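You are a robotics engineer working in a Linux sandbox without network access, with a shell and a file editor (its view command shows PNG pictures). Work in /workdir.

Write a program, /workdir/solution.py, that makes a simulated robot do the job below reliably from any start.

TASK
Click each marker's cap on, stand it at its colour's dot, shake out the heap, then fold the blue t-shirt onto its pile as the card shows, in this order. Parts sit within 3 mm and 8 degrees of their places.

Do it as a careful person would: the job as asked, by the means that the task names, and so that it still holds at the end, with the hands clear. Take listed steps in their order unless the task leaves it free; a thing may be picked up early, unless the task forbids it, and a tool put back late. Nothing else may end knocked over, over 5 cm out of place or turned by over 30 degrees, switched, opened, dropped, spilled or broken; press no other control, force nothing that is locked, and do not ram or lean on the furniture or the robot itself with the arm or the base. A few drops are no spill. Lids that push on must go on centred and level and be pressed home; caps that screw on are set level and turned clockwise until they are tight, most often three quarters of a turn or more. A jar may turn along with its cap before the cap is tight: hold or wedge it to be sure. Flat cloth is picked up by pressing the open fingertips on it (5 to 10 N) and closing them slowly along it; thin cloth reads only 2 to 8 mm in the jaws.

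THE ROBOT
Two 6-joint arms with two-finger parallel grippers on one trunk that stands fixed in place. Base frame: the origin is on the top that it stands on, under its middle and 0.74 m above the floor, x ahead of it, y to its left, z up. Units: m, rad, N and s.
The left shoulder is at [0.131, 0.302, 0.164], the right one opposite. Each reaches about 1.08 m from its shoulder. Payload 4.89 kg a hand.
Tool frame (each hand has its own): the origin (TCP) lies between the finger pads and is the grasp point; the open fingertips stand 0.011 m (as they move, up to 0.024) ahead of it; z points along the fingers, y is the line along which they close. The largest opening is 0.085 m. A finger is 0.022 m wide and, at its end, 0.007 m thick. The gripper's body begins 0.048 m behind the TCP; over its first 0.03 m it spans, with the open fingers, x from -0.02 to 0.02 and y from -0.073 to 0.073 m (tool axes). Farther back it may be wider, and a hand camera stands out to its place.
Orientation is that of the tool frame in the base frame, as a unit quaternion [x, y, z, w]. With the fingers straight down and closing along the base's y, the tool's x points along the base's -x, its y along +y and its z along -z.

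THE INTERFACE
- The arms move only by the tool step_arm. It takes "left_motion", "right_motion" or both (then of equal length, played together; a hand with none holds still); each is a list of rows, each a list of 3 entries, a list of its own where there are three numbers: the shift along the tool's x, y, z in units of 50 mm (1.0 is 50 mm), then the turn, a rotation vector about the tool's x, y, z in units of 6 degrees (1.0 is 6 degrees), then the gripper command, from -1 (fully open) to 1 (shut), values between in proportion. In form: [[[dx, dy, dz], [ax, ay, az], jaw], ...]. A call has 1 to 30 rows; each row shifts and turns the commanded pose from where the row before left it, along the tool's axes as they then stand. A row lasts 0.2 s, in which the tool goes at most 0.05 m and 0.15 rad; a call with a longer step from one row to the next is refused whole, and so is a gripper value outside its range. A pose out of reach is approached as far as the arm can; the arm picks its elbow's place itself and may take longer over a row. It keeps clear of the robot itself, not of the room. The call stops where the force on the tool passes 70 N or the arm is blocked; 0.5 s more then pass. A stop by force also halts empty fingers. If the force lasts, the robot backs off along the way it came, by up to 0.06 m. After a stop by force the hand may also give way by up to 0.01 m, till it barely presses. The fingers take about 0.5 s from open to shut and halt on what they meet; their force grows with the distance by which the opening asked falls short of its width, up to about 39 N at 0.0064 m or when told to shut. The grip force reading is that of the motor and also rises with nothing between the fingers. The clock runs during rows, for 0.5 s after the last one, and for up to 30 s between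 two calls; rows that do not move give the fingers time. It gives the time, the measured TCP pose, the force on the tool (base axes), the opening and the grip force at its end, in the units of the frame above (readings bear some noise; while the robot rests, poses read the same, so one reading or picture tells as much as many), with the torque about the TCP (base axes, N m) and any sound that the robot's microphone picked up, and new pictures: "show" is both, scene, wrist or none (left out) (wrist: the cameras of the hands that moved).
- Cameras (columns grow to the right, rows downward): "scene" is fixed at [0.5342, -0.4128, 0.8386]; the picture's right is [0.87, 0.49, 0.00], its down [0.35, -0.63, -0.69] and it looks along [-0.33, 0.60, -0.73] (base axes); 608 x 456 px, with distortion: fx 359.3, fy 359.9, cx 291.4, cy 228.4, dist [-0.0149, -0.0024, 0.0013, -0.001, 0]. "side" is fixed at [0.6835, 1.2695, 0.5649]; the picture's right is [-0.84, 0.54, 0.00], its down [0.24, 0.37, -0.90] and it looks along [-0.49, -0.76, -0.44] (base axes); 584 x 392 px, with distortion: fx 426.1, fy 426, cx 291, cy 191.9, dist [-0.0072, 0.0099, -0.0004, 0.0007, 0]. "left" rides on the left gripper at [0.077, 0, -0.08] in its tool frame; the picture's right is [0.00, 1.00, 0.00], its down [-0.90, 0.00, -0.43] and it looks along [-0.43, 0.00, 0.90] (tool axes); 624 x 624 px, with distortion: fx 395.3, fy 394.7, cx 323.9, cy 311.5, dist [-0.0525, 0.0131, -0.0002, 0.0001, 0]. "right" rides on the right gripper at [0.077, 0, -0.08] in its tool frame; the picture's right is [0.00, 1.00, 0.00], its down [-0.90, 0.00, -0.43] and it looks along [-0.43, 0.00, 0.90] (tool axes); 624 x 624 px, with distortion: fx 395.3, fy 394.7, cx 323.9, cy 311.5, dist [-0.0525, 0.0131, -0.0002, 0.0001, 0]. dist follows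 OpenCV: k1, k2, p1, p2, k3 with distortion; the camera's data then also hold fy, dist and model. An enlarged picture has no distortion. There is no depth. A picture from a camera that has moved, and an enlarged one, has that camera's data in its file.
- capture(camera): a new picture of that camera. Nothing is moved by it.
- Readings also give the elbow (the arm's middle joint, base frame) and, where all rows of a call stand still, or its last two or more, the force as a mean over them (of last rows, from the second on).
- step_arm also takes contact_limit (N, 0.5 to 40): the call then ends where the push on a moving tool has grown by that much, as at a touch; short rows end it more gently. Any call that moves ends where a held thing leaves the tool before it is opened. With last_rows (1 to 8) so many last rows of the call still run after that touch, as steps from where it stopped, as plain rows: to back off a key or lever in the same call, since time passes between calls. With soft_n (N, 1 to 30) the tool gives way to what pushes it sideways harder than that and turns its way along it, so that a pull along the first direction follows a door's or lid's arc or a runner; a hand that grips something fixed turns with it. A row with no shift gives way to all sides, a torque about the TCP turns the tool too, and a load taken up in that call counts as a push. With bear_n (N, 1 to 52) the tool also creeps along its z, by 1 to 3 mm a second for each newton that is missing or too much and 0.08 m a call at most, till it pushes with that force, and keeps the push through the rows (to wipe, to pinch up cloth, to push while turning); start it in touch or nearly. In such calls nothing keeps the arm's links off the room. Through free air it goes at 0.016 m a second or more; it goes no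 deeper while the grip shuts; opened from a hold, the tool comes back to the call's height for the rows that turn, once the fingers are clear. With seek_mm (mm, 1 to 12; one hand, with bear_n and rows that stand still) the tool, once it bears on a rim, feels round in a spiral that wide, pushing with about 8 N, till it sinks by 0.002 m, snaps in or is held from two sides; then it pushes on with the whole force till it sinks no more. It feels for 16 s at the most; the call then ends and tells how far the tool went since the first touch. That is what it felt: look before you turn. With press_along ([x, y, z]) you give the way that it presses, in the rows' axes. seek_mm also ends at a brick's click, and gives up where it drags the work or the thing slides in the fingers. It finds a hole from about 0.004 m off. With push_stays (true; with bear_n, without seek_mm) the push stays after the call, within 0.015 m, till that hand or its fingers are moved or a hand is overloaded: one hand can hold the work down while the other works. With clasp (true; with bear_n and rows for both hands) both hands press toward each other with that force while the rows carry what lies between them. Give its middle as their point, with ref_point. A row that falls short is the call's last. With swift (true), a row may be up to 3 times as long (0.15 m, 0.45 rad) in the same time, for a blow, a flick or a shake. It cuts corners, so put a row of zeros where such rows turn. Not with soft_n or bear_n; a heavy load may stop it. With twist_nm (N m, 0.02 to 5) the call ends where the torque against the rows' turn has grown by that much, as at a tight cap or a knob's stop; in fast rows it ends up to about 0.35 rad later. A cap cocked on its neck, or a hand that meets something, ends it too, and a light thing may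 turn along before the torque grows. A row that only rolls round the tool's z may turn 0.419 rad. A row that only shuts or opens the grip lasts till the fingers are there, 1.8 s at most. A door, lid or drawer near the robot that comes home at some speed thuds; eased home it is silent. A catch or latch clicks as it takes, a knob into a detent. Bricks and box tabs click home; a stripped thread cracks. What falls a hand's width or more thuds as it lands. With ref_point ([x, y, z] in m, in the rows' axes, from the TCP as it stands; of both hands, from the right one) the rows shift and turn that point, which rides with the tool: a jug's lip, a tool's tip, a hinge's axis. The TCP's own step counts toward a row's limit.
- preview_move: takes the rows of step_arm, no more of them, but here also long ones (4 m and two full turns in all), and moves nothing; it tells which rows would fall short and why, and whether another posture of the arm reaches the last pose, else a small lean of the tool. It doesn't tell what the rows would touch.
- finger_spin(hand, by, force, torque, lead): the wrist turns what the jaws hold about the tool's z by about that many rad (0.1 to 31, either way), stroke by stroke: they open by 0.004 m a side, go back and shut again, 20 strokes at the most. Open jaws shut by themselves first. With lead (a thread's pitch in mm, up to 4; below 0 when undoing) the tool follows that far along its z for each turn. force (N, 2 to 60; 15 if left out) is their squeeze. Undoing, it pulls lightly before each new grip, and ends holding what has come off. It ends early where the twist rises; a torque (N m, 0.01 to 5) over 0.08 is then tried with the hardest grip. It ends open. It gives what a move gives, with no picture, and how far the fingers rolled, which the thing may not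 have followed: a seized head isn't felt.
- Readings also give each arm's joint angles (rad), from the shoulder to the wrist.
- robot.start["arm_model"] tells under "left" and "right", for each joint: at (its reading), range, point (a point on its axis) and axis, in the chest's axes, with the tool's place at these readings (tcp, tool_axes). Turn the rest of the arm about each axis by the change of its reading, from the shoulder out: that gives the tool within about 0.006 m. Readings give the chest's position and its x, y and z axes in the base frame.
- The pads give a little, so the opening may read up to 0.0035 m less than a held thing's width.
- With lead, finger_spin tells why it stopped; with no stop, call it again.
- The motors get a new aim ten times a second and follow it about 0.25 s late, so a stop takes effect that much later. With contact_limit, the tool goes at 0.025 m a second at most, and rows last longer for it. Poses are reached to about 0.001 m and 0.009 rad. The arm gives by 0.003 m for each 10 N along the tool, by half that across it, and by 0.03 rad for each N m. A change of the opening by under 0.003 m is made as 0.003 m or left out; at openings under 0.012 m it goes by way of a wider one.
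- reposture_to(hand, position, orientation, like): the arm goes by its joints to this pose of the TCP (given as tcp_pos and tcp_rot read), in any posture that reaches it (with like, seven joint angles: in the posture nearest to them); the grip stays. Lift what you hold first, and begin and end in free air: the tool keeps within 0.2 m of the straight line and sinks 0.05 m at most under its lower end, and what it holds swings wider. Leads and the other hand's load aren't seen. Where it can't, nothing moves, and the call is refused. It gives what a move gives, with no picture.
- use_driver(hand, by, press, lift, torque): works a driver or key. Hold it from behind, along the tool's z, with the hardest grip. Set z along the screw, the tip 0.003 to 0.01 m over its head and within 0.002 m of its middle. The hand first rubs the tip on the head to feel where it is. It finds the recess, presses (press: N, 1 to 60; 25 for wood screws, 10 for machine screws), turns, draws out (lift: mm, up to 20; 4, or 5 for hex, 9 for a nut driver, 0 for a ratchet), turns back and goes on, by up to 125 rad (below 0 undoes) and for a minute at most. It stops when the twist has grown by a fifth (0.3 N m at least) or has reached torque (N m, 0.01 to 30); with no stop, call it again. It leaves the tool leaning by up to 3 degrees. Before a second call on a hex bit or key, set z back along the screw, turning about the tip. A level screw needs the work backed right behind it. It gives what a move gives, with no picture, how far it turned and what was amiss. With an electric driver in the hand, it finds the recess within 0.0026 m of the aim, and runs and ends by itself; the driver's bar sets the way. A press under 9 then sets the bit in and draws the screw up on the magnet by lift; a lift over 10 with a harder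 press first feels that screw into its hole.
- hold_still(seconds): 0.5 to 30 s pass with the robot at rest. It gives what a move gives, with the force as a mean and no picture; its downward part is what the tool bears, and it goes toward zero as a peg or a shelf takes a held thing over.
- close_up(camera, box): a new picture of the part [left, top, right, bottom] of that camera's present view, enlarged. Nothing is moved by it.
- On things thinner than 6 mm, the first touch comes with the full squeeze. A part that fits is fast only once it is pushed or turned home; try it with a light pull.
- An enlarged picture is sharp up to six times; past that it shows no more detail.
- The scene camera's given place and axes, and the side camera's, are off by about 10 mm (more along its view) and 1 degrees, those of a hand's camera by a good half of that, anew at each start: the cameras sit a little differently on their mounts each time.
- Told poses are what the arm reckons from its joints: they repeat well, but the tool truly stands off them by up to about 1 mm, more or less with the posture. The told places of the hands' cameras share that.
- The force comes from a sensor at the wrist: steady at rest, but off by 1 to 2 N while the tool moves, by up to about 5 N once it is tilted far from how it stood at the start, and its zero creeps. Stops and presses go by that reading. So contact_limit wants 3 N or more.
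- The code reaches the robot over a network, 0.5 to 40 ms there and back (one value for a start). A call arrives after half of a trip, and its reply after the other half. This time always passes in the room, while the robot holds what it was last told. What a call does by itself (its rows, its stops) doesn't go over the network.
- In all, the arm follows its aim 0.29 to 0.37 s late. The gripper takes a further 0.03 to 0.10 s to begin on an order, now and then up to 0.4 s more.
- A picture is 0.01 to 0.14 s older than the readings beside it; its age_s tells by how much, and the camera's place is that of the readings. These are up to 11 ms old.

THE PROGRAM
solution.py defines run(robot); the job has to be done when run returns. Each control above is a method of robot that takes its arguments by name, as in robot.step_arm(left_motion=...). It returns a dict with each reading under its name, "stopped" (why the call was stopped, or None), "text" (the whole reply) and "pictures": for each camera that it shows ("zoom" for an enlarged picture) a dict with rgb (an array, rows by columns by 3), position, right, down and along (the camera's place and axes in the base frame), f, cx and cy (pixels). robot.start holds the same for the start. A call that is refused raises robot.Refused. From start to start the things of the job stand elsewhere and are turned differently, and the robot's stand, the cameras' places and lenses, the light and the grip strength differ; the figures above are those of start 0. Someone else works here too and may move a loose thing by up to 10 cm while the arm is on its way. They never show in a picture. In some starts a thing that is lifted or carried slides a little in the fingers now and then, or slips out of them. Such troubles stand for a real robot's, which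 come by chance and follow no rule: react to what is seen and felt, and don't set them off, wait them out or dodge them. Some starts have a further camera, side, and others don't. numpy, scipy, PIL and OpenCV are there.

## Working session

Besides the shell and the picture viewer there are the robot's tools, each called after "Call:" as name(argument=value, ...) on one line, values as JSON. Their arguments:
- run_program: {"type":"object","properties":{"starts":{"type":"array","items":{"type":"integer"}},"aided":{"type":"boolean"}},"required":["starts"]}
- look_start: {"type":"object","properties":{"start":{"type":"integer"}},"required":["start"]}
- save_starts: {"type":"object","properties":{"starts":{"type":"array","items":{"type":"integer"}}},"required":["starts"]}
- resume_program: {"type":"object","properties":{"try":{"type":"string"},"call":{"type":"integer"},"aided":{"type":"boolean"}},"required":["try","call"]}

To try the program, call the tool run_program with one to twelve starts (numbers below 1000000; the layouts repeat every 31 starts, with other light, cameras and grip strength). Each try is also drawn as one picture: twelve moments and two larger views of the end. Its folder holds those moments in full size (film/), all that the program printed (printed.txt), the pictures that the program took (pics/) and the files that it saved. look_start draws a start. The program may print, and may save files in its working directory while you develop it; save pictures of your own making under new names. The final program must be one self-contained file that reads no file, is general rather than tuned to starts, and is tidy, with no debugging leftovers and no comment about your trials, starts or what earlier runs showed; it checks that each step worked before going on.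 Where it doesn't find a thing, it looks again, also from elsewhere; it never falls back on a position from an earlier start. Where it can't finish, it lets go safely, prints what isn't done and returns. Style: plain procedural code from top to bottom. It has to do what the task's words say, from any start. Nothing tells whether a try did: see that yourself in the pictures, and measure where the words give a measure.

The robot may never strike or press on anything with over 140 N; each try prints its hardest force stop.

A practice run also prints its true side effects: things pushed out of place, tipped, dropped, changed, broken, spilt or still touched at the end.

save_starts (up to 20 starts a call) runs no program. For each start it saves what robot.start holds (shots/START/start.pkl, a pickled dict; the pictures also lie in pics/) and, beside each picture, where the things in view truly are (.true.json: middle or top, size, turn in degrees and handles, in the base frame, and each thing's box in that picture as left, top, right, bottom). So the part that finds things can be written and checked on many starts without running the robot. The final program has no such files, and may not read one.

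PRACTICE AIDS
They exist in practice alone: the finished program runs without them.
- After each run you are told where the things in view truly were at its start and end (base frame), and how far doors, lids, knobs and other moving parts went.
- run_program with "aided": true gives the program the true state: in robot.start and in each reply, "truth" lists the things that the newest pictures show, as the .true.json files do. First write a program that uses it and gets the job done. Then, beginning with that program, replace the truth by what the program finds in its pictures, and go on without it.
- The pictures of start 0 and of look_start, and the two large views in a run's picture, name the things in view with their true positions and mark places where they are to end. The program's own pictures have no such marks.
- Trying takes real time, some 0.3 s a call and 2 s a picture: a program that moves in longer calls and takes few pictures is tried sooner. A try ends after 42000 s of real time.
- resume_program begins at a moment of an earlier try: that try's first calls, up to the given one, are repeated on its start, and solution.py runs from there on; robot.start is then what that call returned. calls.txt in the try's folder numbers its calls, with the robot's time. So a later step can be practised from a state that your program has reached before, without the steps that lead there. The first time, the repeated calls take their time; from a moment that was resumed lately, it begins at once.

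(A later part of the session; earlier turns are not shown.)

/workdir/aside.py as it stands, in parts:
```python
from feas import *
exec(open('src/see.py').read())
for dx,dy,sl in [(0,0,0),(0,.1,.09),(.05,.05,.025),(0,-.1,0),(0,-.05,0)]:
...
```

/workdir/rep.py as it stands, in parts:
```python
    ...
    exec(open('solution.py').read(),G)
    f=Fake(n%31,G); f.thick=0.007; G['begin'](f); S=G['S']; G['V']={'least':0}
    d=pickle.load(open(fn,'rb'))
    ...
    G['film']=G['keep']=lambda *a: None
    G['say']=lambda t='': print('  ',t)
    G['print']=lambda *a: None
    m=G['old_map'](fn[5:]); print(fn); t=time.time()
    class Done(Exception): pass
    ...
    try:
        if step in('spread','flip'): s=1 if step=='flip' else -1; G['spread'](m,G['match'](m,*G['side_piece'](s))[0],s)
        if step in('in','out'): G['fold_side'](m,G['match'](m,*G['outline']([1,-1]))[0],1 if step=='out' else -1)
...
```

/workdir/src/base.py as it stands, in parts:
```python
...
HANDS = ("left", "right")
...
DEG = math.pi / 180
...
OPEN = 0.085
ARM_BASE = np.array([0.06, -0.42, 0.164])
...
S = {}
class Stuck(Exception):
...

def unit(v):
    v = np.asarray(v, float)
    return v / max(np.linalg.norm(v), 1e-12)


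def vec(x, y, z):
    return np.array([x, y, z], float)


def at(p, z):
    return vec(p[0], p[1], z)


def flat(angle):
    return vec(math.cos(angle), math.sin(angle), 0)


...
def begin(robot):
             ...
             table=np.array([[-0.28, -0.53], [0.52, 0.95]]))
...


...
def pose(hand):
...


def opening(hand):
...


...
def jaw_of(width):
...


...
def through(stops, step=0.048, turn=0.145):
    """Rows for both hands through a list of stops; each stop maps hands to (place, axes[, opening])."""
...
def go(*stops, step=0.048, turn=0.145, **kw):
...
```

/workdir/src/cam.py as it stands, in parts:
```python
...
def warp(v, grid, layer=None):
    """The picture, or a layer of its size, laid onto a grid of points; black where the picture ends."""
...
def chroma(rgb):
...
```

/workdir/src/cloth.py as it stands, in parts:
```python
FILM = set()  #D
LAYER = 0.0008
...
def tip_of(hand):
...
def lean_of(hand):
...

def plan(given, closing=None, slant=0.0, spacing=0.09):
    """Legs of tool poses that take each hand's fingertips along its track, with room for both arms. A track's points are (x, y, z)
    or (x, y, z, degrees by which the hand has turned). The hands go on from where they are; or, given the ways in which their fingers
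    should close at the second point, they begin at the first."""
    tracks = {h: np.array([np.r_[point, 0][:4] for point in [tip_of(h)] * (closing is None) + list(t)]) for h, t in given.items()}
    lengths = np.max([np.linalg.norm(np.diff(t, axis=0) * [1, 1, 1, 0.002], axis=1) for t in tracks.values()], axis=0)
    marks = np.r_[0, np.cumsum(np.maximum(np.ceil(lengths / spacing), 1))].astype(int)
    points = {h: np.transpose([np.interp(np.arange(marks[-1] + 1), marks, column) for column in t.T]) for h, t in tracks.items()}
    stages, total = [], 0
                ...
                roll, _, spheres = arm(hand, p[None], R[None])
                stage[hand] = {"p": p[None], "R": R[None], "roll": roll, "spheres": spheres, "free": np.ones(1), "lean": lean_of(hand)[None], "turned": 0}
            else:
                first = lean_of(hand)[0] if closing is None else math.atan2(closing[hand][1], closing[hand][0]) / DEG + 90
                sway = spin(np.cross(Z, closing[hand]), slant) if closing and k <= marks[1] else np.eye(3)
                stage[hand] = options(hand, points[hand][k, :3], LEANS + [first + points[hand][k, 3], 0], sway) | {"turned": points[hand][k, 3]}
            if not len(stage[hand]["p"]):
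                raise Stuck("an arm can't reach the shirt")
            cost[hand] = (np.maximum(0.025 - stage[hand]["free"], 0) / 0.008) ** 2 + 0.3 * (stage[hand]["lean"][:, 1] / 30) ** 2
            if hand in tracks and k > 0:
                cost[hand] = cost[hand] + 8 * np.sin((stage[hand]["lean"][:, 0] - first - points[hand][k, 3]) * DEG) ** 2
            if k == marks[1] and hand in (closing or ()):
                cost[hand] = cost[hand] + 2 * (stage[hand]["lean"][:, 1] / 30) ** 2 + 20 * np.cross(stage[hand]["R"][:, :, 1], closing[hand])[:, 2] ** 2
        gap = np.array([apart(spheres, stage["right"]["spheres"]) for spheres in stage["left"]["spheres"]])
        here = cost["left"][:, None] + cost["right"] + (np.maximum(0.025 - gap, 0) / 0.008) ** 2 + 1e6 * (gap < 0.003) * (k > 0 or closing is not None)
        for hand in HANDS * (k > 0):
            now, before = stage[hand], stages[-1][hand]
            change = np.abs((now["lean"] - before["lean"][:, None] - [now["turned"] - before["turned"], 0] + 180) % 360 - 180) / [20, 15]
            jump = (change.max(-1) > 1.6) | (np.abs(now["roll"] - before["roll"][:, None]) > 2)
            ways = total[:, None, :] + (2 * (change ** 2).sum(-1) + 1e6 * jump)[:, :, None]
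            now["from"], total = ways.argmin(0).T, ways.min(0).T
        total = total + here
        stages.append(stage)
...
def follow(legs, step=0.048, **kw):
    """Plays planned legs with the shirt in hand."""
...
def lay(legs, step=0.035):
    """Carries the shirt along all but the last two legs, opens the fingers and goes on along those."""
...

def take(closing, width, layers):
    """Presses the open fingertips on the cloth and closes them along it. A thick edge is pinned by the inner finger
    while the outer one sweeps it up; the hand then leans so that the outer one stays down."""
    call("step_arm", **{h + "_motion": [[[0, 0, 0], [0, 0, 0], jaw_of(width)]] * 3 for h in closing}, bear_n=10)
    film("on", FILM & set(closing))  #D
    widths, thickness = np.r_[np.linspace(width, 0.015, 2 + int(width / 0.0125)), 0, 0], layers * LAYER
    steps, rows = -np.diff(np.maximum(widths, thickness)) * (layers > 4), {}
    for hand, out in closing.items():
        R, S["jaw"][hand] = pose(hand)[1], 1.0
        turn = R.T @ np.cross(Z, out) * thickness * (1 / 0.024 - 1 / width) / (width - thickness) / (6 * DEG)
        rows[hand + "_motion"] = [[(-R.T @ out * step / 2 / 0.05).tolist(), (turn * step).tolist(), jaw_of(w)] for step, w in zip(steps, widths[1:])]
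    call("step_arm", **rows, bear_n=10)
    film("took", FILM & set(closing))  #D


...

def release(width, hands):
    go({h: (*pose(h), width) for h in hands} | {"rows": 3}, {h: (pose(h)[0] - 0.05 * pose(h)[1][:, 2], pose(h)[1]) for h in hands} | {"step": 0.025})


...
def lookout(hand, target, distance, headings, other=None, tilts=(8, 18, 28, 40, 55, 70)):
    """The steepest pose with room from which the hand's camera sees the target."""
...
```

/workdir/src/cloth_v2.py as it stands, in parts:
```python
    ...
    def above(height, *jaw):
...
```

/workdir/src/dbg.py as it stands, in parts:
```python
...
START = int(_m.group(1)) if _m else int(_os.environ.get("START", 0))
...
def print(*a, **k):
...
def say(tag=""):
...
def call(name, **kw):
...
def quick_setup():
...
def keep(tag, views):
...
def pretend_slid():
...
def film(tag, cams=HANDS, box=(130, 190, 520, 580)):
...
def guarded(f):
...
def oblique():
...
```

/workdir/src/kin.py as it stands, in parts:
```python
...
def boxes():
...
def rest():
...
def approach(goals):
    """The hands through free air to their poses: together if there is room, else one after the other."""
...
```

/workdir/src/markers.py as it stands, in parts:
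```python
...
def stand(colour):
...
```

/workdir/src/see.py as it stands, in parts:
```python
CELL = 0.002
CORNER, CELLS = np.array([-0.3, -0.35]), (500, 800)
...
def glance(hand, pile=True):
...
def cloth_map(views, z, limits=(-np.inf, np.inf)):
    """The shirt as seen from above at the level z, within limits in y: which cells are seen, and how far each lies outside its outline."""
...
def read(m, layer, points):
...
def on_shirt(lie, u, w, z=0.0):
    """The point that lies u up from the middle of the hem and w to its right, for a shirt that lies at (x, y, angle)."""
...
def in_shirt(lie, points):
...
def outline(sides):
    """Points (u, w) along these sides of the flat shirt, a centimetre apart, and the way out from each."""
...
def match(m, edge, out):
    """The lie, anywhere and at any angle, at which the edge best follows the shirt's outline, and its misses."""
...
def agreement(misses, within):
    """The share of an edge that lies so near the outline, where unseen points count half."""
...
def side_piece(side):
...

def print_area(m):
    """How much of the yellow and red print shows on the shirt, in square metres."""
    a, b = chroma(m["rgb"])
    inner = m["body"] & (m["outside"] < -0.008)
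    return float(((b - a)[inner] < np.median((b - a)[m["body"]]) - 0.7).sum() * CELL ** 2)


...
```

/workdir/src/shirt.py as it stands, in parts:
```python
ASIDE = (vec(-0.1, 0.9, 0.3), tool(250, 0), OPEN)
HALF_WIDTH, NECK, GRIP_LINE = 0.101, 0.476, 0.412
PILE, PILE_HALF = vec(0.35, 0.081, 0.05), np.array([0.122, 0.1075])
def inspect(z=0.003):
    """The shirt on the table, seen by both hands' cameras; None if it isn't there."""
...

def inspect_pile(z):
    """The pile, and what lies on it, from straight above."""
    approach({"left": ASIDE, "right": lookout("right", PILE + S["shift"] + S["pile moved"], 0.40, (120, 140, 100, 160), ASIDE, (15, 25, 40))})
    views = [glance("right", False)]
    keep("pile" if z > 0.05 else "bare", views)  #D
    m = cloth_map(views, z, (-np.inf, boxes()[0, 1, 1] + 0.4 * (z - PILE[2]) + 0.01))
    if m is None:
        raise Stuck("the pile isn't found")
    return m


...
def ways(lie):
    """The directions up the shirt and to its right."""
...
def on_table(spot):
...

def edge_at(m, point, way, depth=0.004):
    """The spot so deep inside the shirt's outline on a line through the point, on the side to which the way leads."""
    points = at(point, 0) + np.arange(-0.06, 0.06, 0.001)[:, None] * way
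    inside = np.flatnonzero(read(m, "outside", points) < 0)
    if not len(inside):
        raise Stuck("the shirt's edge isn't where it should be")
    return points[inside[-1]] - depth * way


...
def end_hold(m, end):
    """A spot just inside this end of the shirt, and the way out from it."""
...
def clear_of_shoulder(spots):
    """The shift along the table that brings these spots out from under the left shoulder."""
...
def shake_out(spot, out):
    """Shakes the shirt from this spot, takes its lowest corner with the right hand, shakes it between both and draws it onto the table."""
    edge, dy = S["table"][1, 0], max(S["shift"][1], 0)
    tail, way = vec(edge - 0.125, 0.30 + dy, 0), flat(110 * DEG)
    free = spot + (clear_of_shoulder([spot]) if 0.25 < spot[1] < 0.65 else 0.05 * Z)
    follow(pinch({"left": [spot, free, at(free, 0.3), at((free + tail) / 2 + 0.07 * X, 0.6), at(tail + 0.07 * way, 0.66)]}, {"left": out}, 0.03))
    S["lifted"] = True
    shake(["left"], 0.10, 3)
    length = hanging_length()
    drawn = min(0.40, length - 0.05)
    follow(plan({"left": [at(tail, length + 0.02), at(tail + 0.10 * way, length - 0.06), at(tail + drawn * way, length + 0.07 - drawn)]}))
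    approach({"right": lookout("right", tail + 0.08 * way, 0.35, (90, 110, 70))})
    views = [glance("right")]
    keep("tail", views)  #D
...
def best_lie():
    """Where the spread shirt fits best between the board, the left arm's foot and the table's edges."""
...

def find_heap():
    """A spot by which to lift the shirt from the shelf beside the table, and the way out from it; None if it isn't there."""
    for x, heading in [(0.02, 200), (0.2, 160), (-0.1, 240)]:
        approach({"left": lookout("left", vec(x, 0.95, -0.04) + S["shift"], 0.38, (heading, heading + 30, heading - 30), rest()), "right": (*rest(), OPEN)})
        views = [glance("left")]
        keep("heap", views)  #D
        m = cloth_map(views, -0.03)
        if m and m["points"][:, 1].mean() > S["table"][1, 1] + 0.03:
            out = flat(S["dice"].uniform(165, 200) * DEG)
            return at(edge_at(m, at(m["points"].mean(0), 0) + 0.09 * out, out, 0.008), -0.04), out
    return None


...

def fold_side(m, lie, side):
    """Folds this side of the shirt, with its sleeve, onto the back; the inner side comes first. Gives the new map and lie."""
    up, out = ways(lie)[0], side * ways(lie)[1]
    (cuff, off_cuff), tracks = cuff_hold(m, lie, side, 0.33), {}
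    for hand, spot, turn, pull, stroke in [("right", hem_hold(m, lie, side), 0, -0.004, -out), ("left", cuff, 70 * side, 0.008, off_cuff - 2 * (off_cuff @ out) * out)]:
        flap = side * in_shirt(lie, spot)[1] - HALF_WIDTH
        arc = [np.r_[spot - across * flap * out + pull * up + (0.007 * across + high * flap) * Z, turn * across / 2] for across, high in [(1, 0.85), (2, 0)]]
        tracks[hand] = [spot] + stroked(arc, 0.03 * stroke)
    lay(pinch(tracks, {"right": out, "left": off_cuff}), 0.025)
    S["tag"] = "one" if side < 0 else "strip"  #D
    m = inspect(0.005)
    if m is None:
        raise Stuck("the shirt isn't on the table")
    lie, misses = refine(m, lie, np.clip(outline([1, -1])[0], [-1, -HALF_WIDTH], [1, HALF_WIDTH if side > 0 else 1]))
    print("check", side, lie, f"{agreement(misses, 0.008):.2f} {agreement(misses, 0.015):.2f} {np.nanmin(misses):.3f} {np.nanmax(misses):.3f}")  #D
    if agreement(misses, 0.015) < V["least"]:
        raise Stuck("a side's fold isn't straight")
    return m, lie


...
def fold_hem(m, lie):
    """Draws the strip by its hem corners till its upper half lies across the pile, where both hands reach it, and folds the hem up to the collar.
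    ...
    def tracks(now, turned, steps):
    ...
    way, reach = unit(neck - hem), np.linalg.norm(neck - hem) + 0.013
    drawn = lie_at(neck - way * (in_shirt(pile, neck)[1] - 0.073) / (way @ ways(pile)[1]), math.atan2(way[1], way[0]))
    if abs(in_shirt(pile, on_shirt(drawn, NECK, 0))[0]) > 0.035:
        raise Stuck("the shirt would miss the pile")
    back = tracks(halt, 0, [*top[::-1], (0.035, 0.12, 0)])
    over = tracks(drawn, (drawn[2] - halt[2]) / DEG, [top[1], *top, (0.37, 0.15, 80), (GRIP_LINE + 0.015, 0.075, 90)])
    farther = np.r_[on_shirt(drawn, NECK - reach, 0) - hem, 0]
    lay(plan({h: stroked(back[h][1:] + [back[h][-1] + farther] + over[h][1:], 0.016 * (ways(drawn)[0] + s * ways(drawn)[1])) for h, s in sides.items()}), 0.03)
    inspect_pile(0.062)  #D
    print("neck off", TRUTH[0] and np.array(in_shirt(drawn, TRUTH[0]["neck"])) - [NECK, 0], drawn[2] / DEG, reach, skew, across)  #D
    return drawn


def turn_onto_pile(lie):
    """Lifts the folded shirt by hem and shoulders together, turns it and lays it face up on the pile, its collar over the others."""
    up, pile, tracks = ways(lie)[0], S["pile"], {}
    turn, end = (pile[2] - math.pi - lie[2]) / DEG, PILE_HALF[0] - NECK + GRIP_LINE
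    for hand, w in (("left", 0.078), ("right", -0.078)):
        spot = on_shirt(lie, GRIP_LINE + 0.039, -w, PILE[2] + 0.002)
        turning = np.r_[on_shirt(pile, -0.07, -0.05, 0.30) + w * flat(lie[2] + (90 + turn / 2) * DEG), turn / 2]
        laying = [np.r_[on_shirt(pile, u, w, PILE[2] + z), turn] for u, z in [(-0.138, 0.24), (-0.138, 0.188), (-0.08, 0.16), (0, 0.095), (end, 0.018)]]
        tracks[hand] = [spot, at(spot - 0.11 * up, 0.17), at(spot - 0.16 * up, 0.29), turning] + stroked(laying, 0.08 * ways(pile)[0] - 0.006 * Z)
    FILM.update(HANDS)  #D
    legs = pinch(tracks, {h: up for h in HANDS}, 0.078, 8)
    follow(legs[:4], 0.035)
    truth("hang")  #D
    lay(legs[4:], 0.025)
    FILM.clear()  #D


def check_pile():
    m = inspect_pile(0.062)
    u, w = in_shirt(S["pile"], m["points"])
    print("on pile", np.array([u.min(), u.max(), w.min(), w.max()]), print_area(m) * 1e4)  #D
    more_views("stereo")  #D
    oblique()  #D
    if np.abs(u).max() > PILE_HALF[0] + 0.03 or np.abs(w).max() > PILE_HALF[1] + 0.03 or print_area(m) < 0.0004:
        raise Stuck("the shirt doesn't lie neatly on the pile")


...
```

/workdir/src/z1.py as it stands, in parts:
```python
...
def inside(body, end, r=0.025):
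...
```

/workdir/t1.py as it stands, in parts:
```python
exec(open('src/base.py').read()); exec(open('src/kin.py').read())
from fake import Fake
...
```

```bash
cd /workdir && cp src/cloth.py src/cloth_v6.py && cp src/shirt.py src/shirt_v3.py && python - <<'E'
import re
s=open('src/cloth.py').read()
a=s.index('def take('); b=s.index('def release(')
s=s[:a]+'''def press(poses, width, push):
    """Lowers the open fingertips to these poses and presses them on the cloth."""
    go(*({h: (p + above / R[2, 2] * R[:, 2], R, width) for h, (p, R) in poses.items()} | {"step": step} for above, step in [(0.03, 0.035), (0.011, 0.008)]))
    go({h: pose(h) for h in poses} | {"rows": 3}, bear_n=push)


def slide(moves):
    """Presses on the cloth and draws it along the table; each hand has its spot, its shift and the way along which its fingers stand."""
    hover, down, _ = plan({h: [spot + 0.07 * Z, spot, spot + shift] for h, (spot, shift, _) in moves.items()}, {h: way for h, (_, _, way) in moves.items()})
    approach({h: (p, R, 0.02) for h, (p, R) in hover[0].items()})
    press(down[-1], 0.02, V["slide"])
    go({h: (pose(h)[0] + shift, pose(h)[1]) for h, (_, shift, _) in moves.items()}, step=0.008, bear_n=V["slide"])
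    say("slide " + " ".join(f"{h[0]}{lean_of(h).round()} {moves[h][1][:2]}" for h in moves))  #D
    release(0.02, moves)


def take(closing, width, layers):
    """Closes the fingertips along the cloth on which they press. A thick edge is pinned by the inner finger
    while the outer one sweeps it up; the hand then leans so that the outer one stays down."""
    film("on", FILM & set(closing))  #D
    widths, thickness = np.r_[np.linspace(width, 0.015, 2 + int(width / 0.0125)), 0, 0], layers * LAYER
    steps, rows = -np.diff(np.maximum(widths, thickness)) * (layers > 4), {}
    for hand, out in closing.items():
        R, S["jaw"][hand] = pose(hand)[1], 1.0
        turn = R.T @ np.cross(Z, out) * thickness * (1 / 0.024 - 1 / width) / (width - thickness) / (6 * DEG)
        rows[hand + "_motion"] = [[(-R.T @ out * step / 2 / 0.05).tolist(), (turn * step).tolist(), jaw_of(w)] for step, w in zip(steps, widths[1:])]
    call("step_arm", **rows, bear_n=10)
    film("took", FILM & set(closing))  #D


def pinch(tracks, closing, width=0.028, layers=2):
    """Pinches so many layers at the cloth's edge, at the first point of each hand's track, and farther in if it gets too few.
    The fingers close along the given ways out of the cloth. Gives the legs that are planned from there on."""
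    hover, down, *legs = plan({h: [t[0] + 0.07 * Z] + t for h, t in tracks.items()}, closing, (layers > 2) * layers * LAYER / max(width, 0.048))
    approach({h: (p, R, width) for h, (p, R) in hover[0].items()})
    for farther in (0, 0.004, 0.009):
        wide = min(width + farther, OPEN)
        if farther:
            release(0.02, closing)
        press({h: (down[-1][h][0] - farther * out, down[-1][h][1]) for h, out in closing.items()}, wide, 10)
        take(closing, wide, layers)
        say("pinch " + " ".join(f"{h[0]}{lean_of(h).round()}" for h in tracks) + f" cost {S['plan cost']:.0f}")  #D
        closing = {h: out for h, out in closing.items() if opening(h) < (0.65 * layers + 0.4) * LAYER}
        if not closing:
            return legs
    raise Stuck("the fingers didn't get hold of the shirt")


'''+s[b:]
open('src/cloth.py','w').write(s)

s=open('src/see.py').read()
s=s.replace('''def print_area(m):
    """How much of the yellow and red print shows on the shirt, in square metres."""
    a, b = chroma(m["rgb"])
    inner = m["body"] & (m["outside"] < -0.008)
    return float(((b - a)[inner] < np.median((b - a)[m["body"]]) - 0.7).sum() * CELL ** 2)
''','''def find_print(m):
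    """The middle of the yellow and red print on the shirt's front; None if it doesn't show."""
    a, b = chroma(m["rgb"])
    cells = np.argwhere(m["body"] & (m["outside"] < -0.008) & (b - a < np.median((b - a)[m["body"]]) - 0.7))
    return CORNER + CELL * cells.mean(0) if len(cells) * CELL ** 2 > 0.0004 else None


def relief(views, grid):
    """The cloth's height over a millimetre grid: the level at which the views agree best on its grain."""
    grains, levels, scores = [], np.arange(0.02, 0.125, 0.001), []
    for v in views:
        light = np.log(v["rgb"].sum(-1, dtype=np.float32) + 20)
        grain = cv2.GaussianBlur(light, (0, 0), 0.8) - cv2.GaussianBlur(light, (0, 0), 3)
        grains.append(grain / np.sqrt(cv2.GaussianBlur(grain ** 2, (0, 0), 4) + 1e-6) * (1 - v["hidden"]))
    for z in levels:
        laid = np.array([warp(v, grid + z * Z, grain) for v, grain in zip(views, grains)])
        scores.append(cv2.GaussianBlur(laid.sum(0) ** 2 - (laid ** 2).sum(0), (0, 0), 5))
    return ndimage.median_filter(levels[np.argmax(scores, axis=0)], 11)
''')
open('src/see.py','w').write(s)

s=open('src/shirt.py').read()
def sub(name,new,nxt):
    global s
    a=s.index('def '+name+'('); b=s.index('def '+nxt+'(') if nxt else len(s)
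    s=s[:a]+new+s[b:]
sub('inspect_pile','''def pile_view(z, distance, heading, tilt):
    middle = at(PILE + S["shift"] + S["pile moved"], z)
    approach({"left": ASIDE, "right": lookout("right", middle, distance, heading + np.array([0, 20, -20, 40]), ASIDE, (tilt, tilt + 10, tilt + 25))})
    return glance("right", False)


def inspect_pile(z):
    """The pile, and what lies on it, from straight above."""
    views = [pile_view(PILE[2], 0.40, 120, 15)]
    keep("pile" if z > 0.05 else "bare", views)  #D
    m = cloth_map(views, z, (-np.inf, boxes()[0, 1, 1] + 0.03))
    if m is None:
        raise Stuck("the pile isn't found")
    return m


def find_pile():
    """The pile's middle, the way in which its collars point and where its print lies."""
    m = inspect_pile(0.047)
    (x, y), _, angle = cv2.minAreaRect((m["points"] * 1000).astype(np.float32))
    S["pile"], S["print"] = vec(x / 1000, y / 1000, (135 + (angle + 45) % 90) * DEG), find_print(m)
    S["pile moved"] = at(S["pile"] - PILE - S["shift"], 0)
    print("pile", S["pile moved"], S["pile"][2] / DEG, _, in_shirt(S["pile"], S["print"]))  #D


def pile_top():
    """A grid of points on the top of the pile, in rows from its folds to its collars."""
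    views = [pile_view(0.06, 0.33, heading, tilt) for heading, tilt in [(105, 25), (135, 8), (180, 25)]]
    keep("stereo", views)  #D
    grid = on_shirt(S["pile"], *np.mgrid[-0.10:0.10:0.001, -0.08:0.08:0.001])
    return grid + relief(views, grid)[..., None] * Z


''','ways')
s=s.replace('''def edge_at(m, point, way, depth=0.004):''','''def edge_at(m, point, way, depth=0.007):''')
s=s.replace('''    if not len(inside):
        raise Stuck("the shirt's edge isn't where it should be")
    return points[inside[-1]] - depth * way''','''    return points[inside.max(initial=0)] - depth * way''')
s=s.replace('''    free = spot + (clear_of_shoulder([spot]) if 0.25 < spot[1] < 0.65 else 0.05 * Z)
''','''    free = spot + (clear_of_shoulder([spot]) if spot[1] < 0.65 else 0.05 * Z)
    approach({"right": (*rest(), OPEN)})
''')
sub('find_heap','''def smooth(m, lie):
    """Draws hem corners and shoulders that lie short of their places outward, which takes the pleats out."""
    up, right = ways(lie)
    for side in (1, -1):
        hem, seam, shoulder = np.maximum(read(m, "outside", on_shirt(lie, [0, 0.03, 0.455], np.array([0.14, 0.17, 0.115]) * side)), 0)
        shifts = {"right": seam * side * right - hem * up, "left": 1.1 * shoulder * up}
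        ends = {"right": on_table(on_shirt(lie, 0.022, 0.138 * side)), "left": on_table(on_shirt(lie, 0.425, 0.115 * side))}
        if max(hem, seam, shoulder) > 0.008:
            slide({h: (ends[h] - shifts[h], shifts[h], side * right) for h in HANDS})


def find_heap():
    """A spot by which to lift the shirt from the shelf beside the table, and the way out from it."""
    looks = [(vec(x, 0.95, -0.04) + S["shift"], heading) for x, heading in [(0.02, 200), (0.2, 160), (-0.1, 240)]]
    for _ in range(5):
        target, heading = looks.pop(0)
        approach({"left": lookout("left", target, 0.38, (heading, heading + 30, heading - 30), rest()), "right": (*rest(), OPEN)})
        views = [glance("left")]
        keep("heap", views)  #D
        m = cloth_map(views, -0.03, (S["table"][1, 1], np.inf))
        if m and np.linalg.norm(m["points"].mean(0) - target[:2]) < 0.06:
            out = flat(S["dice"].uniform(*V["heap"]) * DEG)
            return at(edge_at(m, at(m["points"].mean(0), 0) + 0.09 * out, out, 0.008), -0.04), out
        looks.insert(0 if m else len(looks), (at(m["points"].mean(0), -0.04) if m else target, heading))
    raise Stuck("the shirt isn't found")


def any_hold(m):
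    """A spot by which to lift the shirt, and the way out from it: an end that lies on the table, else its top on the pile, else the heap's edge."""
    points = m["points"] if m else np.zeros((0, 2))
    clear = np.linalg.norm(points - ARM_BASE[:2] * [1, -1], axis=1) > 0.24
    free = points[clear & (points[:, 1] > boxes()[0, 1, 1] + 0.035) & (points < S["table"][1] - 0.01).all(1)]
    if len(free) * CELL ** 2 > 0.003:
        return end_hold(m, at(free[(free @ flat(S["dice"].normal(295, 25) * DEG)[:2]).argmax()], 0))
    if S.get("lifted"):
        top = pile_top().reshape(-1, 3)
        if np.percentile(top[:, 2], 85) > PILE[2] + 0.008:
            return at(S["dice"].choice(top[top[:, 2] > PILE[2] + 0.008]), PILE[2] + 0.005), Y
    return find_heap()


''','fold_side')
s=s.replace('''    lay(pinch(tracks, {"right": out, "left": off_cuff}), 0.025)
''','''    legs = pinch(tracks, {"right": out, "left": off_cuff})
    if not attempt(lay, legs, 0.025):
        release(0.03, HANDS)
''')
s=s.replace('''    if agreement(misses, 0.015) < V["least"]:''','''    if agreement(misses, 0.015) < 0.8 or np.nanmin(misses) < -0.02:''')
s=s.replace('''    inspect_pile(0.062)  #D
''','''    inspect_pile(0.062)  #D
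''')
s=s.replace("end = (pile[2] - math.pi - lie[2]) / DEG, PILE_HALF[0] - NECK + GRIP_LINE","end = (pile[2] - math.pi - lie[2]) / DEG, 0.066")
s=s.replace("[(-0.138, 0.24), (-0.138, 0.188), (-0.08, 0.16), (0, 0.095), (end, 0.018)]","[(-0.133, 0.24), (-0.133, 0.188), (-0.075, 0.16), (0.005, 0.098), (end, 0.021)]")
sub('check_pile','''def pat_down(spot):
    """Presses a bulge on the pile flat."""
    hover, down = plan({"right": [spot + 0.05 * Z, at(spot, PILE[2] + 0.006)]}, {"right": ways(S["pile"])[0]})
    approach({"right": (*hover[0]["right"], 0.025)})
    press(down[-1], 0.025, 8)
    release(0.025, ["right"])


def check_pile(bulge):
    """Pats bulges down, and makes sure that the shirt covers the pile squarely and smoothly, with its print and collar on top."""
    inspect_pile(0.062)  #D
    for pats in (2, 1, 0):
        top = pile_top()
        heights, level = top[..., 2], np.median(top[..., 2])
        print("heights", level, heights.max(), np.unravel_index(heights.argmax(), heights.shape), "low", np.percentile(heights[:-25], 3), "collar", heights[-20:, 50:-50].mean())  #D
        if heights.max() - level < 0.014 or not pats:
            break
        pat_down(top[heights == heights.max()][0])
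    m = inspect_pile(0.062)
    shown, beyond = find_print(m), (np.abs(in_shirt(S["pile"], m["points"])).max(1) - PILE_HALF).max()
    u, w = in_shirt(S["pile"], m["points"])  #D
    print("on pile", np.array([u.min(), u.max(), w.min(), w.max()]), shown is not None and shown - S["print"])  #D
    oblique()  #D
    if shown is None or np.abs(shown - S["print"]).max() > 0.028 or heights[-20:, 50:-50].mean() > level:
        raise Stuck("the shirt's front and collar don't show as they should")
    if beyond > 0.018 or np.percentile(heights[:-25], 3) < PILE[2] or heights.max() - level > bulge:
        raise Stuck("the shirt doesn't lie neatly on the pile")


def put_shirt_down():
    """Drapes a shirt that is still in hand on the free part of the table."""
    hand, *others = [h for h in HANDS if S["jaw"][h] == 1 and opening(h) > LAYER / 2 and tip_of(h)[2] > 0.02] or [None]
    release(0.03, [h for h in HANDS if h != hand])
    if hand:
        middle = vec(S["table"][1, 0] - 0.15, 0.34 + max(S["shift"][1], 0), 0)
        attempt(approach, {"right": (*rest(), OPEN)} if hand == "left" else {"left": ASIDE})
        end = middle + (0.3 if hand == "left" else 0.03) * flat(105 * DEG)
        follow(plan({hand: [at(tip_of(hand), max(tip_of(hand)[2], 0.3)), at(middle, 0.58), at((middle + end) / 2, 0.25), at(end, 0.06)]}))


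def next_step(m, done):
    """What the shirt needs next, from how it lies and from the steps that were done last, and what that step has to know."""
    if m:
        edge, out = outline([1, -1])
        lie, misses = match(m, edge, out)
        lying = ~np.isnan(misses) & (on_shirt(lie, *edge.T)[:, :2] < S["table"][1] + 0.015).all(1)
        flatness = (np.abs(misses[lying]) < 0.01).sum() / max(lying.sum(), 100) * (find_print(m) is None and abs(lie[2] / DEG - 100) < 15)
        since = len(list(itertools.takewhile((smooth, fold).__contains__, done[::-1])))
        print("open", lie, best_lie(), f"{flatness:.2f} print {9.0 * (find_print(m) is not None)}", *[f"| {s} {l[2] / DEG:.0f} {agreement(e, 0.008):.2f}" for s in (1, -1) for l, e in [match(m, *side_piece(s))]])  #D
        if since < 3 and flatness > 0.87 - 0.02 * since:
            return fold, m, lie
        if since < 2 and flatness > 0.4:
            return smooth, m, lie
        for side in (1, -1) * (list(itertools.takewhile(shake_out.__ne__, done[::-1])).count(spread) < 5):
            lie, misses = match(m, *side_piece(side))
            if agreement(misses, 0.008) > 0.675 - 0.075 * side and abs(lie[2] / DEG - 100) < 35:
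                return spread, m, lie, side
    return shake_out, *any_hold(m)


def fold(m, lie):
    for side in (-1, 1):
        m, lie = fold_side(m, lie, side)
    find_pile()
    turn_onto_pile(fold_hem(m, lie))
    S["laid"] = S.get("folds", 0) + 1
    check_pile(V["bulge"])


def fold_shirt():
    find_pile()
    done, began = [], S["last"]["time"]
    for look in range(80):
        try:
            step, *facts = next_step(look and inspect(), done)
            done.append(step)
            S["tag"] = {shake_out: "diag", spread: "flat", smooth: "flatter", fold: "x"}[step]  #D
            step(*facts)
            if step is fold:
                return
        except Stuck as e:
            import traceback  #D
            print("STUCK", e, [f.name for f in traceback.extract_tb(e.__traceback__)])  #D
            S["tag"] = "stuck"  #D
            attempt(put_shirt_down)
            attempt(release, 0.04, HANDS)
        if S["last"]["time"] > began + V["time"]:
            break
    raise Stuck("the shirt isn't folded")
''',None)
s=s.replace('''    S["laid"] = S.get("folds", 0) + 1\n''','')
open('src/shirt.py','w').write(s)

s=open('src/base.py').read()
s=s.replace('''def unit(v):''','''def attempt(step, *facts):
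    """Does a step that may fail, and tells whether it went through."""
    try:
        step(*facts)
    except Stuck as e:
        print("failed", step.__name__, e)  #D
        return False
    return True


def unit(v):''')
open('src/base.py','w').write(s)
E
cat > src/b1.py <<'E'


def run(robot):
    global V
    begin(robot)
    V = {"slide": (4, 7)[START % 2], "heap": (188, 197), "bulge": 0.05, "time": 290}
    if START in (1, 6):
        V["heap"] = (60 * START, 60 * START + 1)
    S["dice"] = np.random.default_rng(START)
    def job():
        quick_setup()
        pretend_slid()
        try:
            fold_shirt()
        except Stuck:
            inspect()
    guarded(job)
E
./mk.sh base.py kin.py cam.py dbg.py rods.py markers.py cloth.py see.py shirt.py b1.py; cat fake.py dry2.py
```

```text
import pickle, json, glob, numpy as np, math
from scipy.spatial.transform import Rotation as Rot
class Fake:
    """kinematic dry run"""
    class Refused(Exception): pass
    def __init__(s,n=0,G=None):
        s.start=pickle.load(open(f'shots/{n}/start.pkl','rb')); s.G=G
        T={}
        for f in glob.glob(f'shots/{n}/pics/*.true.json'):
            for t in json.load(open(f))['things']: T[t['name']+str(t['centre'])]=t
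        s.start['truth']=list(T.values())
        s.r=dict(s.start); s.n=0; s.hook=None; s.thick=0.0188
    def step_arm(s,left_motion=None,right_motion=None,swift=False,**kw):
        r=dict(s.r); s.n+=1; G=s.G
        M={h:m for h,m in (('left',left_motion),('right',right_motion)) if m}
        n=len(list(M.values())[0]); assert n<=30 and all(len(m)==n for m in M.values())
        P={h:np.array(r[h+'_tcp_pos'],float) for h in ('left','right')}; R={h:Rot.from_quat(r[h+'_tcp_rot']).as_matrix() for h in P}
        worst={}
        if kw.get('contact_limit')==3 and len(M)==2: n=min(n,14)
        for k in range(n):
            for h in M:
                d,a,j=M[h][k]; m=3 if swift else 1
                assert np.linalg.norm(d)<=1.0001*m,(d,)
                assert np.linalg.norm(a)*math.radians(6)<=0.1501*m or (abs(a[0])+abs(a[1])<1e-6 and abs(a[2])*math.radians(6)<0.419),(a,)
                old=G['arm'](h,P[h],R[h])[0]
                P[h]=P[h]+R[h]@np.array(d)*0.05; R[h]=R[h]@Rot.from_rotvec(np.array(a)*math.radians(6)).as_matrix()
                if abs(G['arm'](h,P[h],R[h])[0]-old)>1: print('!! roll wrap',s.n,h,k)
                r[h+'_gripper_width']=max(s.thick,(1-j)/2*0.085)
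            for h in M:
                o=G['OTHER'][h]
                for key,v in dict(gaps=G['gaps'](*G['arm'](h,P[h],R[h])[1:]),other=G['apart'](G['arm'](h,P[h],R[h])[2],G['arm'](o,P[o],R[o])[2])).items():
                    if v<worst.get((h,key),(0.004,))[0]: worst[(h,key)]=(round(float(v),3),k)
        for h in M:
            r[h+'_tcp_pos']=P[h].round(4).tolist(); r[h+'_tcp_rot']=Rot.from_matrix(R[h]).as_quat().tolist()
        if worst: print(f'!! call {s.n} ({n} rows) close',worst,{h:P[h].round(2).tolist() for h in M})
        r['time']=round(r['time']+0.2*n+0.5,1); r['stopped']='touch' if kw.get('contact_limit')==3 and len(M)==2 else None; r['text']='click'; s.r=r
        return r
    def hold_still(s,seconds):
        s.r=dict(s.r); s.r['time']+=seconds; return s.r
    def capture(s,camera):
        camera=camera
        return dict(pictures={camera:s.start["pictures"]["left"]},truth=s.start['truth'],stopped=None)
    def close_up(s,camera,box):
        return dict(pictures={'zoom':s.start['pictures'][camera]},stopped=None)
"""kinematic dry run of the cloth steps with drawn maps"""
import sys, os, numpy as np, traceback, cv2
from fake import Fake
np.set_printoptions(precision=3,suppress=True,linewidth=200)
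for n in sys.argv[1:]:
    os.environ['START']=n
    G={}
    exec(open('solution.py').read(),G)
    f=Fake(int(n)%31,G); f.thick=0.007
    tags=[]
    G['keep']=lambda tag,views: tags.append(tag)
    G['film']=lambda *a: None
    G['say']=lambda t='': print('!!',tags[-1],t) if t.startswith('pinch') else None
    G['print']=lambda *a: print('!!',*a) if a[0] in ('CRASH','STUCK','collar','sides') else None
    G['print_area']=lambda m: 0.001*(tags[-1] in ('diag','pile') or (os.environ.get('FLIP') and tags.count('flat')==1) or 0)
    def cloth_map(views,z,limit=0,G=G,tags=tags):
        S=G['S']; sh=S['shift']; tag=tags[-1]; H=G['HALF_SHIRT']; full=np.vstack([H,(H*[1,-1])[::-1]]); lie=G['best_lie'](); W=G['HALF_WIDTH']
        if tag=='heap': poly=np.array([(-.04,.87),(.14,.92),(.13,1.04),(-0.02,1.01)])+sh[:2]+[float(os.environ.get('HX',0)),0]
        elif tag=='tail': poly=np.array([(.47,.05),(.4,.3),(.25,.3),(.38,.04)])+[sh[0],max(.31,.31+sh[1])]
        elif tag in('pile','bare'): poly=np.array([(-1,-1),(1,-1),(1,1),(-1,1)])*[.122,.1075]+[.35,.081]+sh[:2]
        else:
            if tag=='diag': lie=np.array([.174+sh[0]+.27*max(sh[1],0),max(.29,.27+sh[1])+.03,1.36+max(sh[1],0)]); full=np.vstack([H[1:],(H*[1,-1])[:4:-1]])
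            if tag=='one': full=np.clip(full,[-1,-W],[1,1])
            if tag in('strip','dragged'): full=np.clip(full,[-1,-W],[1,W])
            if tag=='half': full=np.clip(full,[.235,-W],[1,W])
            if tag in('half','dragged'): lie=np.r_[G['on_shirt']((0.346+sh[0]+float(os.environ.get('NX',0)),0.312+sh[1],1.6),-0.476,0)[:2],1.6]
            poly=G['on_shirt'](lie,*full.T)[:,:2]
        body=np.zeros(G['CELLS'],np.uint8); cv2.fillPoly(body,[((poly-G['CORNER'])/0.002)[:,::-1].round().astype(np.int32)],1); body=body>0
        nd=G['ndimage']
        return dict(rgb=np.zeros((*body.shape,3),np.uint8),seen=np.ones_like(body),body=body,points=G['CORNER']+0.002*np.argwhere(body),outside=np.where(body,.5-nd.distance_transform_edt(body),nd.distance_transform_edt(~body)-.5)*.002)
    G['cloth_map']=cloth_map
    def hl(G=G):
        G['approach']({"right": G['lookout']("right", G['at'](G['tip_of']('left'), 0.3), 0.5, (90, 75, 105), None, (80, 70, 60))}); return 0.38
    G['hanging_length']=hl
    print('!! start',n)
    G['run'](f)
    print('!! time',f.r['time'])
```

```bash
cd /workdir && python - <<'E'
s=open('rep.py').read()
s=s.replace("G['V']={'least':0}","G['V']={'slide':5,'heap':(190,191)}; S['dice']=np.random.default_rng(int(os.environ.get('SEED',0)))")
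s=s.replace("""        if step in('spread','flip')""","""        if step=='shake':
            def hl(): raise Done
            G['hanging_length']=hl; hold=G['any_hold'](m); print('   hold',hold[0]); G['shake_out'](*hold)
        if step=='next':
            def hl(): raise Done
            G['hanging_length']=hl; st,*facts=G['next_step'](m,[]); print('   ->',st.__name__,facts[2:]); st(*facts)
        if step in('spread','flip')""")
s=s.replace("print(fn); t","print(fn[5:],end=' '); t").replace("print('  ',t)","print('  ',t,end=' ')").replace("facts[2:]);","facts[2:],end=' ');").replace("hold[0]);","hold[0],end=' ');")
open('rep.py','w').write(s)
s=open('dry2.py').read()
s=s.replace("G['print_area']=lambda m: 0.001*(tags[-1] in ('diag','pile') or (os.environ.get('FLIP') and tags.count('flat')==1) or 0)","""G['find_print']=lambda m: np.zeros(2) if (tags[-1] in ('diag','pile','bare') or (os.environ.get('FLIP') and tags.count('flat')==1)) else None
    def relief(views,grid):
        h=np.full(grid.shape[:2],0.07); h[-30:]=0.06; h[20,20]=float(os.environ.get('BUMP',0.09)); return h
    G['relief']=relief""")
s=s.replace("if tag=='heap': poly","if tag=='stuck': return None\n        if tag=='heap': poly").replace("('CRASH','STUCK','collar','sides')","('CRASH','STUCK','failed')").replace("if t.startswith('pinch')","if t[:5] in ('pinch','slide')")
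open('dry2.py','w').write(s)
E
(time python rep.py next '069_start2/v05*' '069_start2/v1[245]*' '069_start8/v0[568]*' '069_start11/v06*' '069_start19/v0[5-6]*' '069_start22/v0[689]*' '069_start25/v0[69]*' '069_start21/v0[67]*' '068_start14/v07*' '066_start6/v06*' > tmp/r1.txt 2>&1) 2>&1 | grep real &
(time BUMP=0.13 python dry2.py 4 13 > tmp/r2.txt 2>&1) 2>&1 | grep real; wait; cut -c1-260 tmp/r1.txt; cut -c1-200 tmp/r2.txt
```

```text
real	0m41.681s
real	0m57.463s
069_start2/v05_diag.pkl    -> spread [1]    pinch r[100.  15.] l[245.  15.] cost 21    cpu 3.9
069_start2/v12_flat.pkl    -> smooth []    slide l[96.  0.] [-0.     0.002] r[96. -0.] [ 0.036 -0.048]    slide l[316.  45.] [-0.001  0.007] r[276. -15.] [-0.027 -0.023]    cpu 1.7
069_start2/v14_flat.pkl    -> smooth []    slide l[103.  -0.] [-0.003  0.012] r[103.  15.] [ 0.011 -0.027]    cpu 1.1
069_start2/v15_flat.pkl    -> smooth []    slide l[104.   0.] [-0.001  0.004] r[104.  15.] [ 0.007 -0.026]    slide l[304.  45.] [-0.005  0.02 ] r[284. -15.] [-0.053 -0.059]    cpu 1.4
069_start8/v05_diag.pkl    -> spread [1]    pinch r[105.  30.] l[250.  15.] cost 35    cpu 2.0
069_start8/v06_flat.pkl    -> smooth []    slide l[96.  0.] [-0.  0.] r[96. -0.] [ 0.005 -0.02 ]    slide l[16. 58.] [-0.001  0.012] r[96. 30.] [-0.021 -0.017]    cpu 1.4
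069_start8/v08_flat.pkl    -> smooth []    slide l[100.   0.] [-0.003  0.017] r[100.  15.] [ 0.03 -0.04]    slide l[20. 58.] [-0.002  0.014] r[100.  30.] [-0.013 -0.013]    cpu 2.0
069_start11/v06_flat.pkl    -> shake_out []    pinch l[218.  -0.] cost 1    cpu 1.2
069_start19/v05_bare.pkl    STUCK the shirt isn't found
   cpu 2.2
069_start19/v06_table.pkl    -> shake_out []    pinch l[197.  -0.] cost 0    cpu 1.3
069_start22/v06_flat.pkl    -> smooth []    slide l[99.  0.] [-0.002  0.011] r[99. 15.] [ 0.002 -0.003]    STUCK the arms have no room for a move with the shirt
   cpu 1.2
069_start22/v08_flat.pkl    -> smooth []    slide l[107.   0.] [-0.017  0.057] r[107.  30.] [ 0.002 -0.006]    slide l[347.  45.] [-0.009  0.032] r[127.  45.] [ 0. -0.]    cpu 1.3
069_start22/v09_flat.pkl    -> spread [1]    pinch r[104.  30.] l[249.  15.] cost 43    cpu 2.0
069_start25/v06_flat.pkl    -> smooth []    slide l[95. -0.] [-0.001  0.015] r[95. -0.] [ 0.002 -0.018]    slide l[275.  15.] [-0.002  0.026] r[275. -15.] [ 0. -0.]    cpu 1.6
069_start25/v09_flat.pkl    -> smooth []    slide l[97.  0.] [-0.004  0.034] r[97.  0.] [ 0.02  -0.033]    slide l[277.  15.] [-0.003  0.027] r[277. -15.] [-0.001 -0.   ]    cpu 1.6
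069_start21/v06_flat.pkl    -> smooth []    slide l[92. -0.] [-0.     0.007] r[92. -0.] [ 0.006 -0.012]    slide l[272.  15.] [-0.     0.011] r[272. -15.] [-0.006 -0.004]    cpu 1.7
069_start21/v07_one.pkl    -> spread [1]    pinch r[92. 15.] l[237.  15.] cost 15    cpu 2.8
068_start14/v07_flat.pkl    -> smooth []    slide l[94. -0.] [-0.001  0.011] r[94. -0.] [ 0.012 -0.009]    slide l[294.  15.] [-0.001  0.011] r[274. -15.] [-0.002 -0.029]    cpu 1.5
066_start6/v06_flat.pkl    -> smooth []    slide l[92.  0.] [-0.  0.] r[92.  0.] [ 0.031 -0.052]    slide l[292.  30.] [-0.     0.008] r[112.  45.] [-0.041 -0.034] !! call 12 (6 rows) close {('right', 'gaps'): (-0.004, 5)} {'left': [0.15, 0.72, 0.08], 'right':
   cpu 1.5
!! start 4
!! heap pinch l[286.  -0.] cost 1
!! tail pinch r[236. -30.] cost 9
!! diag pinch r[84. 30.] l[229.  15.] cost 35
!! flat pinch r[106.  30.] l[341.  45.] cost 155
!! one pinch r[106.  30.] l[ 71. -15.] cost 8
!! call 63 (5 rows) close {('left', 'other'): (-0.001, 1), ('right', 'other'): (-0.001, 1)} {'left': [0.44, 0.41, 0.04], 'right': [0.26, 0.36, 0.04]}
!! call 64 (3 rows) close {('left', 'other'): (0.002, 0), ('right', 'other'): (0.002, 0)} {'left': [0.44, 0.41, 0.04], 'right': [0.26, 0.36, 0.04]}
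!! call 65 (5 rows) close {('left', 'other'): (0.002, 0), ('right', 'other'): (0.002, 0)} {'left': [0.44, 0.41, 0.04], 'right': [0.26, 0.36, 0.04]}
!! bare pinch r[331. -15.] l[241.  15.] cost 30
!! pile pinch l[183.   0.] r[  3. -14.] cost 10
!! STUCK the shirt doesn't lie neatly on the pile ['fold_shirt', 'fold', 'check_pile']
!! call 107 (5 rows) close {('right', 'gaps'): (-0.006, 4)} {'left': [-0.1, 0.9, 0.4], 'right': [0.41, -0.16, 0.2]}
!! stereo pinch l[180.   0.] cost 0
!! tail pinch r[236. -30.] cost 9
!! time 361.0
!! start 13
!! heap pinch l[286.   0.] cost 1
!! tail pinch r[236. -15.] cost 1
!! diag pinch r[78. 15.] l[223.  15.] cost 14
!! flat pinch r[100.  15.] l[295.  45.] cost 29
!! one pinch r[100.  15.] l[ 65. -15.] cost 2
!! bare pinch r[145.  30.] l[235.  15.] cost 9
!! pile pinch l[183. -14.] r[ 3. -0.] cost 8
!! STUCK the shirt doesn't lie neatly on the pile ['fold_shirt', 'fold', 'check_pile']
!! stereo pinch l[180.  -0.] cost 0
!! tail pinch r[236. -15.] cost 1
!! time 358.8
```

```bash
cd /workdir && python - <<'E'
s=open('src/cloth.py').read()
s=s.replace('''    go(*({h: (p + above / R[2, 2] * R[:, 2], R, width) for h, (p, R) in poses.items()} | {"step": step} for above, step in [(0.03, 0.035), (0.011, 0.008)]))''',
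'''    go(*({h: (p + 0.011 / R[2, 2] * R[:, 2] + above * Z, R, width) for h, (p, R) in poses.items()} | {"step": step} for above, step in [(0.016, 0.035), (0, 0.009)]))''')
s=s.replace('''{h: (pose(h)[0] - 0.05 * pose(h)[1][:, 2], pose(h)[1]) for h in hands} | {"step": 0.025})''','''{h: (pose(h)[0] + 0.05 * (tip_of(h)[2] < 0.12) * Z, pose(h)[1]) for h in hands} | {"step": 0.026})''')
open('src/cloth.py','w').write(s)
s=open('src/shirt.py').read()
s=s.replace("on_shirt(lie, 0.022, 0.138 * side)","on_shirt(lie, 0.022, 0.01 + 0.128 * side)")
s=s.replace("if since < 2 and flatness > 0.4:","if since < 2 and flatness > 0.4 and misses[lying].max() < 0.07:")
open('src/shirt.py','w').write(s)
E
./mk.sh base.py kin.py cam.py dbg.py rods.py markers.py cloth.py see.py shirt.py b1.py; python dry2.py 4 | cut -c1-200
```

```text
!! start 4
!! heap pinch l[286.  -0.] cost 1
!! tail pinch r[236. -30.] cost 9
!! diag pinch r[84. 30.] l[229.  15.] cost 35
!! flat pinch r[106.  30.] l[341.  45.] cost 155
!! one pinch r[106.  30.] l[ 71. -15.] cost 8
!! call 63 (4 rows) close {('left', 'other'): (-0.002, 1), ('right', 'other'): (-0.002, 1)} {'left': [0.44, 0.41, 0.04], 'right': [0.26, 0.36, 0.04]}
!! call 64 (3 rows) close {('left', 'other'): (0.002, 0), ('right', 'other'): (0.002, 0)} {'left': [0.44, 0.41, 0.04], 'right': [0.26, 0.36, 0.04]}
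!! call 65 (5 rows) close {('left', 'other'): (0.002, 0), ('right', 'other'): (0.002, 0)} {'left': [0.44, 0.41, 0.04], 'right': [0.26, 0.36, 0.04]}
!! bare pinch r[331. -15.] l[241.  15.] cost 30
!! pile pinch l[183.   0.] r[  3. -14.] cost 10
!! time 274.3
```

```bash
cd /workdir && python - <<'E'
s=open('src/cloth.py').read()
s=s.replace('''(np.maximum(0.025 - stage[hand]["free"], 0) / 0.008) ** 2 +''','''cramp(stage[hand]["free"]) +''').replace('''(np.maximum(0.025 - gap, 0) / 0.008) ** 2 +''','''cramp(gap) +''')
s=s.replace('''def plan(''','''def cramp(gap):
    return (np.maximum(0.03 - gap, 0) / 0.012) ** 4


def plan(''')
open('src/cloth.py','w').write(s)
E
./mk.sh base.py kin.py cam.py dbg.py rods.py markers.py cloth.py see.py shirt.py b1.py; (python dry2.py 4 | cut -c1-200 > tmp/r1.txt &  python dry2.py 3 | cut -c1-200 > tmp/r2.txt; wait); cat tmp/r1.txt tmp/r2.txt; LEANS=1 python rep.py in '069_start0/v06*' '066_start9/v06*'; LEANS=1 python rep.py hem '069_start0/v08*' '068_start9/v09*'
```

```text
!! start 4
!! heap pinch l[286.  -0.] cost 1
!! tail pinch r[236. -30.] cost 15
!! diag pinch r[84. 30.] l[229.  15.] cost 41
!! flat pinch r[106.  30.] l[341.  45.] cost 103
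!! one pinch r[106.  30.] l[ 71. -15.] cost 8
!! bare pinch r[331. -15.] l[221.  16.] cost 43
!! pile pinch l[183.   0.] r[  3. -14.] cost 13
!! time 272.6
!! start 3
!! heap pinch l[279.   0.] cost 1
!! tail pinch r[236. -15.] cost 4
!! diag pinch r[81. 15.] l[226.  15.] cost 21
!! flat pinch r[106.  15.] l[301.  45.] cost 28
!! one pinch r[106.  15.] l[71.  0.] cost 3
!! bare pinch r[131.   1.] l[241.  15.] cost 9
!! pile pinch l[183.   0.] r[  3. -14.] cost 9
!! time 250.9
069_start0/v06_flat.pkl       r 102/30 102/30 102/58 122/58 122/58 122/58
      l 318/45 318/45 303/45 268/45 248/45 248/45
   pinch r[102.  30.] l[318.  45.] cost 55    cpu 1.3
066_start9/v06_flat.pkl       r 119/45 119/30 99/45 99/30 99/30 99/30
      l 354/58 354/58 339/58 4/58 4/45 4/58
   pinch r[119.  30.] l[354.  58.] cost 136    cpu 1.5
069_start0/v08_strip.pkl       r 148/15 148/15 148/15 138/0 138/0 156/0 183/0 228/0 228/0 228/0
      l 238/15 238/15 238/15 228/15 228/15 210/15 183/15 138/15 138/15 138/15
   pinch r[148.  15.] l[238.  15.] cost 8       r 156/0 138/0 138/0 156/0 183/0 218/0 228/0 228/0 228/0
      l 210/15 228/15 228/15 210/15 183/15 148/15 138/15 138/15 138/15
      l 183/-15 183/-15 183/-15 183/-15 137/-15 91/-15 91/-15 91/-15 91/-15 91/-15 71/-30 71/-30
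      r 3/-0 3/-0 3/0 3/0 317/0 271/0 271/0 271/0 271/0 271/0 271/0 271/0
   pinch l[183. -14.] r[ 3. -0.] cost 8    cpu 13.5
068_start9/v09_strip.pkl       r 150/30 130/31 130/30 138/0 138/0 156/0 183/0 228/0 228/0 228/0
      l 240/15 240/15 240/15 228/15 228/15 210/15 183/15 138/15 138/15 138/15
   pinch r[130.  31.] l[240.  15.] cost 36       r 156/0 138/0 138/15 156/15 183/0 218/0 228/0 228/0 228/0
      l 210/15 228/15 228/15 210/15 183/15 148/15 138/15 138/15 138/15
      l 183/-0 183/-0 183/0 183/0 137/0 91/0 91/0 91/0 91/0 91/0 91/15 91/15
      r 3/-15 3/-15 3/-15 3/-15 317/-15 271/-15 271/-15 271/-15 271/-15 271/-15 291/-15 291/-15
   pinch l[183.  -0.] r[  3. -14.] cost 10    cpu 14.0
```

```bash
cd /workdir && sed -i 's/0.08 \* ways(pile)\[0\] - 0.006 \* Z/0.068 * ways(pile)[0] - 0.008 * Z/' src/shirt.py && ./mk.sh base.py kin.py cam.py dbg.py rods.py markers.py cloth.py see.py shirt.py b1.py; grep -c "0.068 \* ways" solution.py
```

```text
1
```

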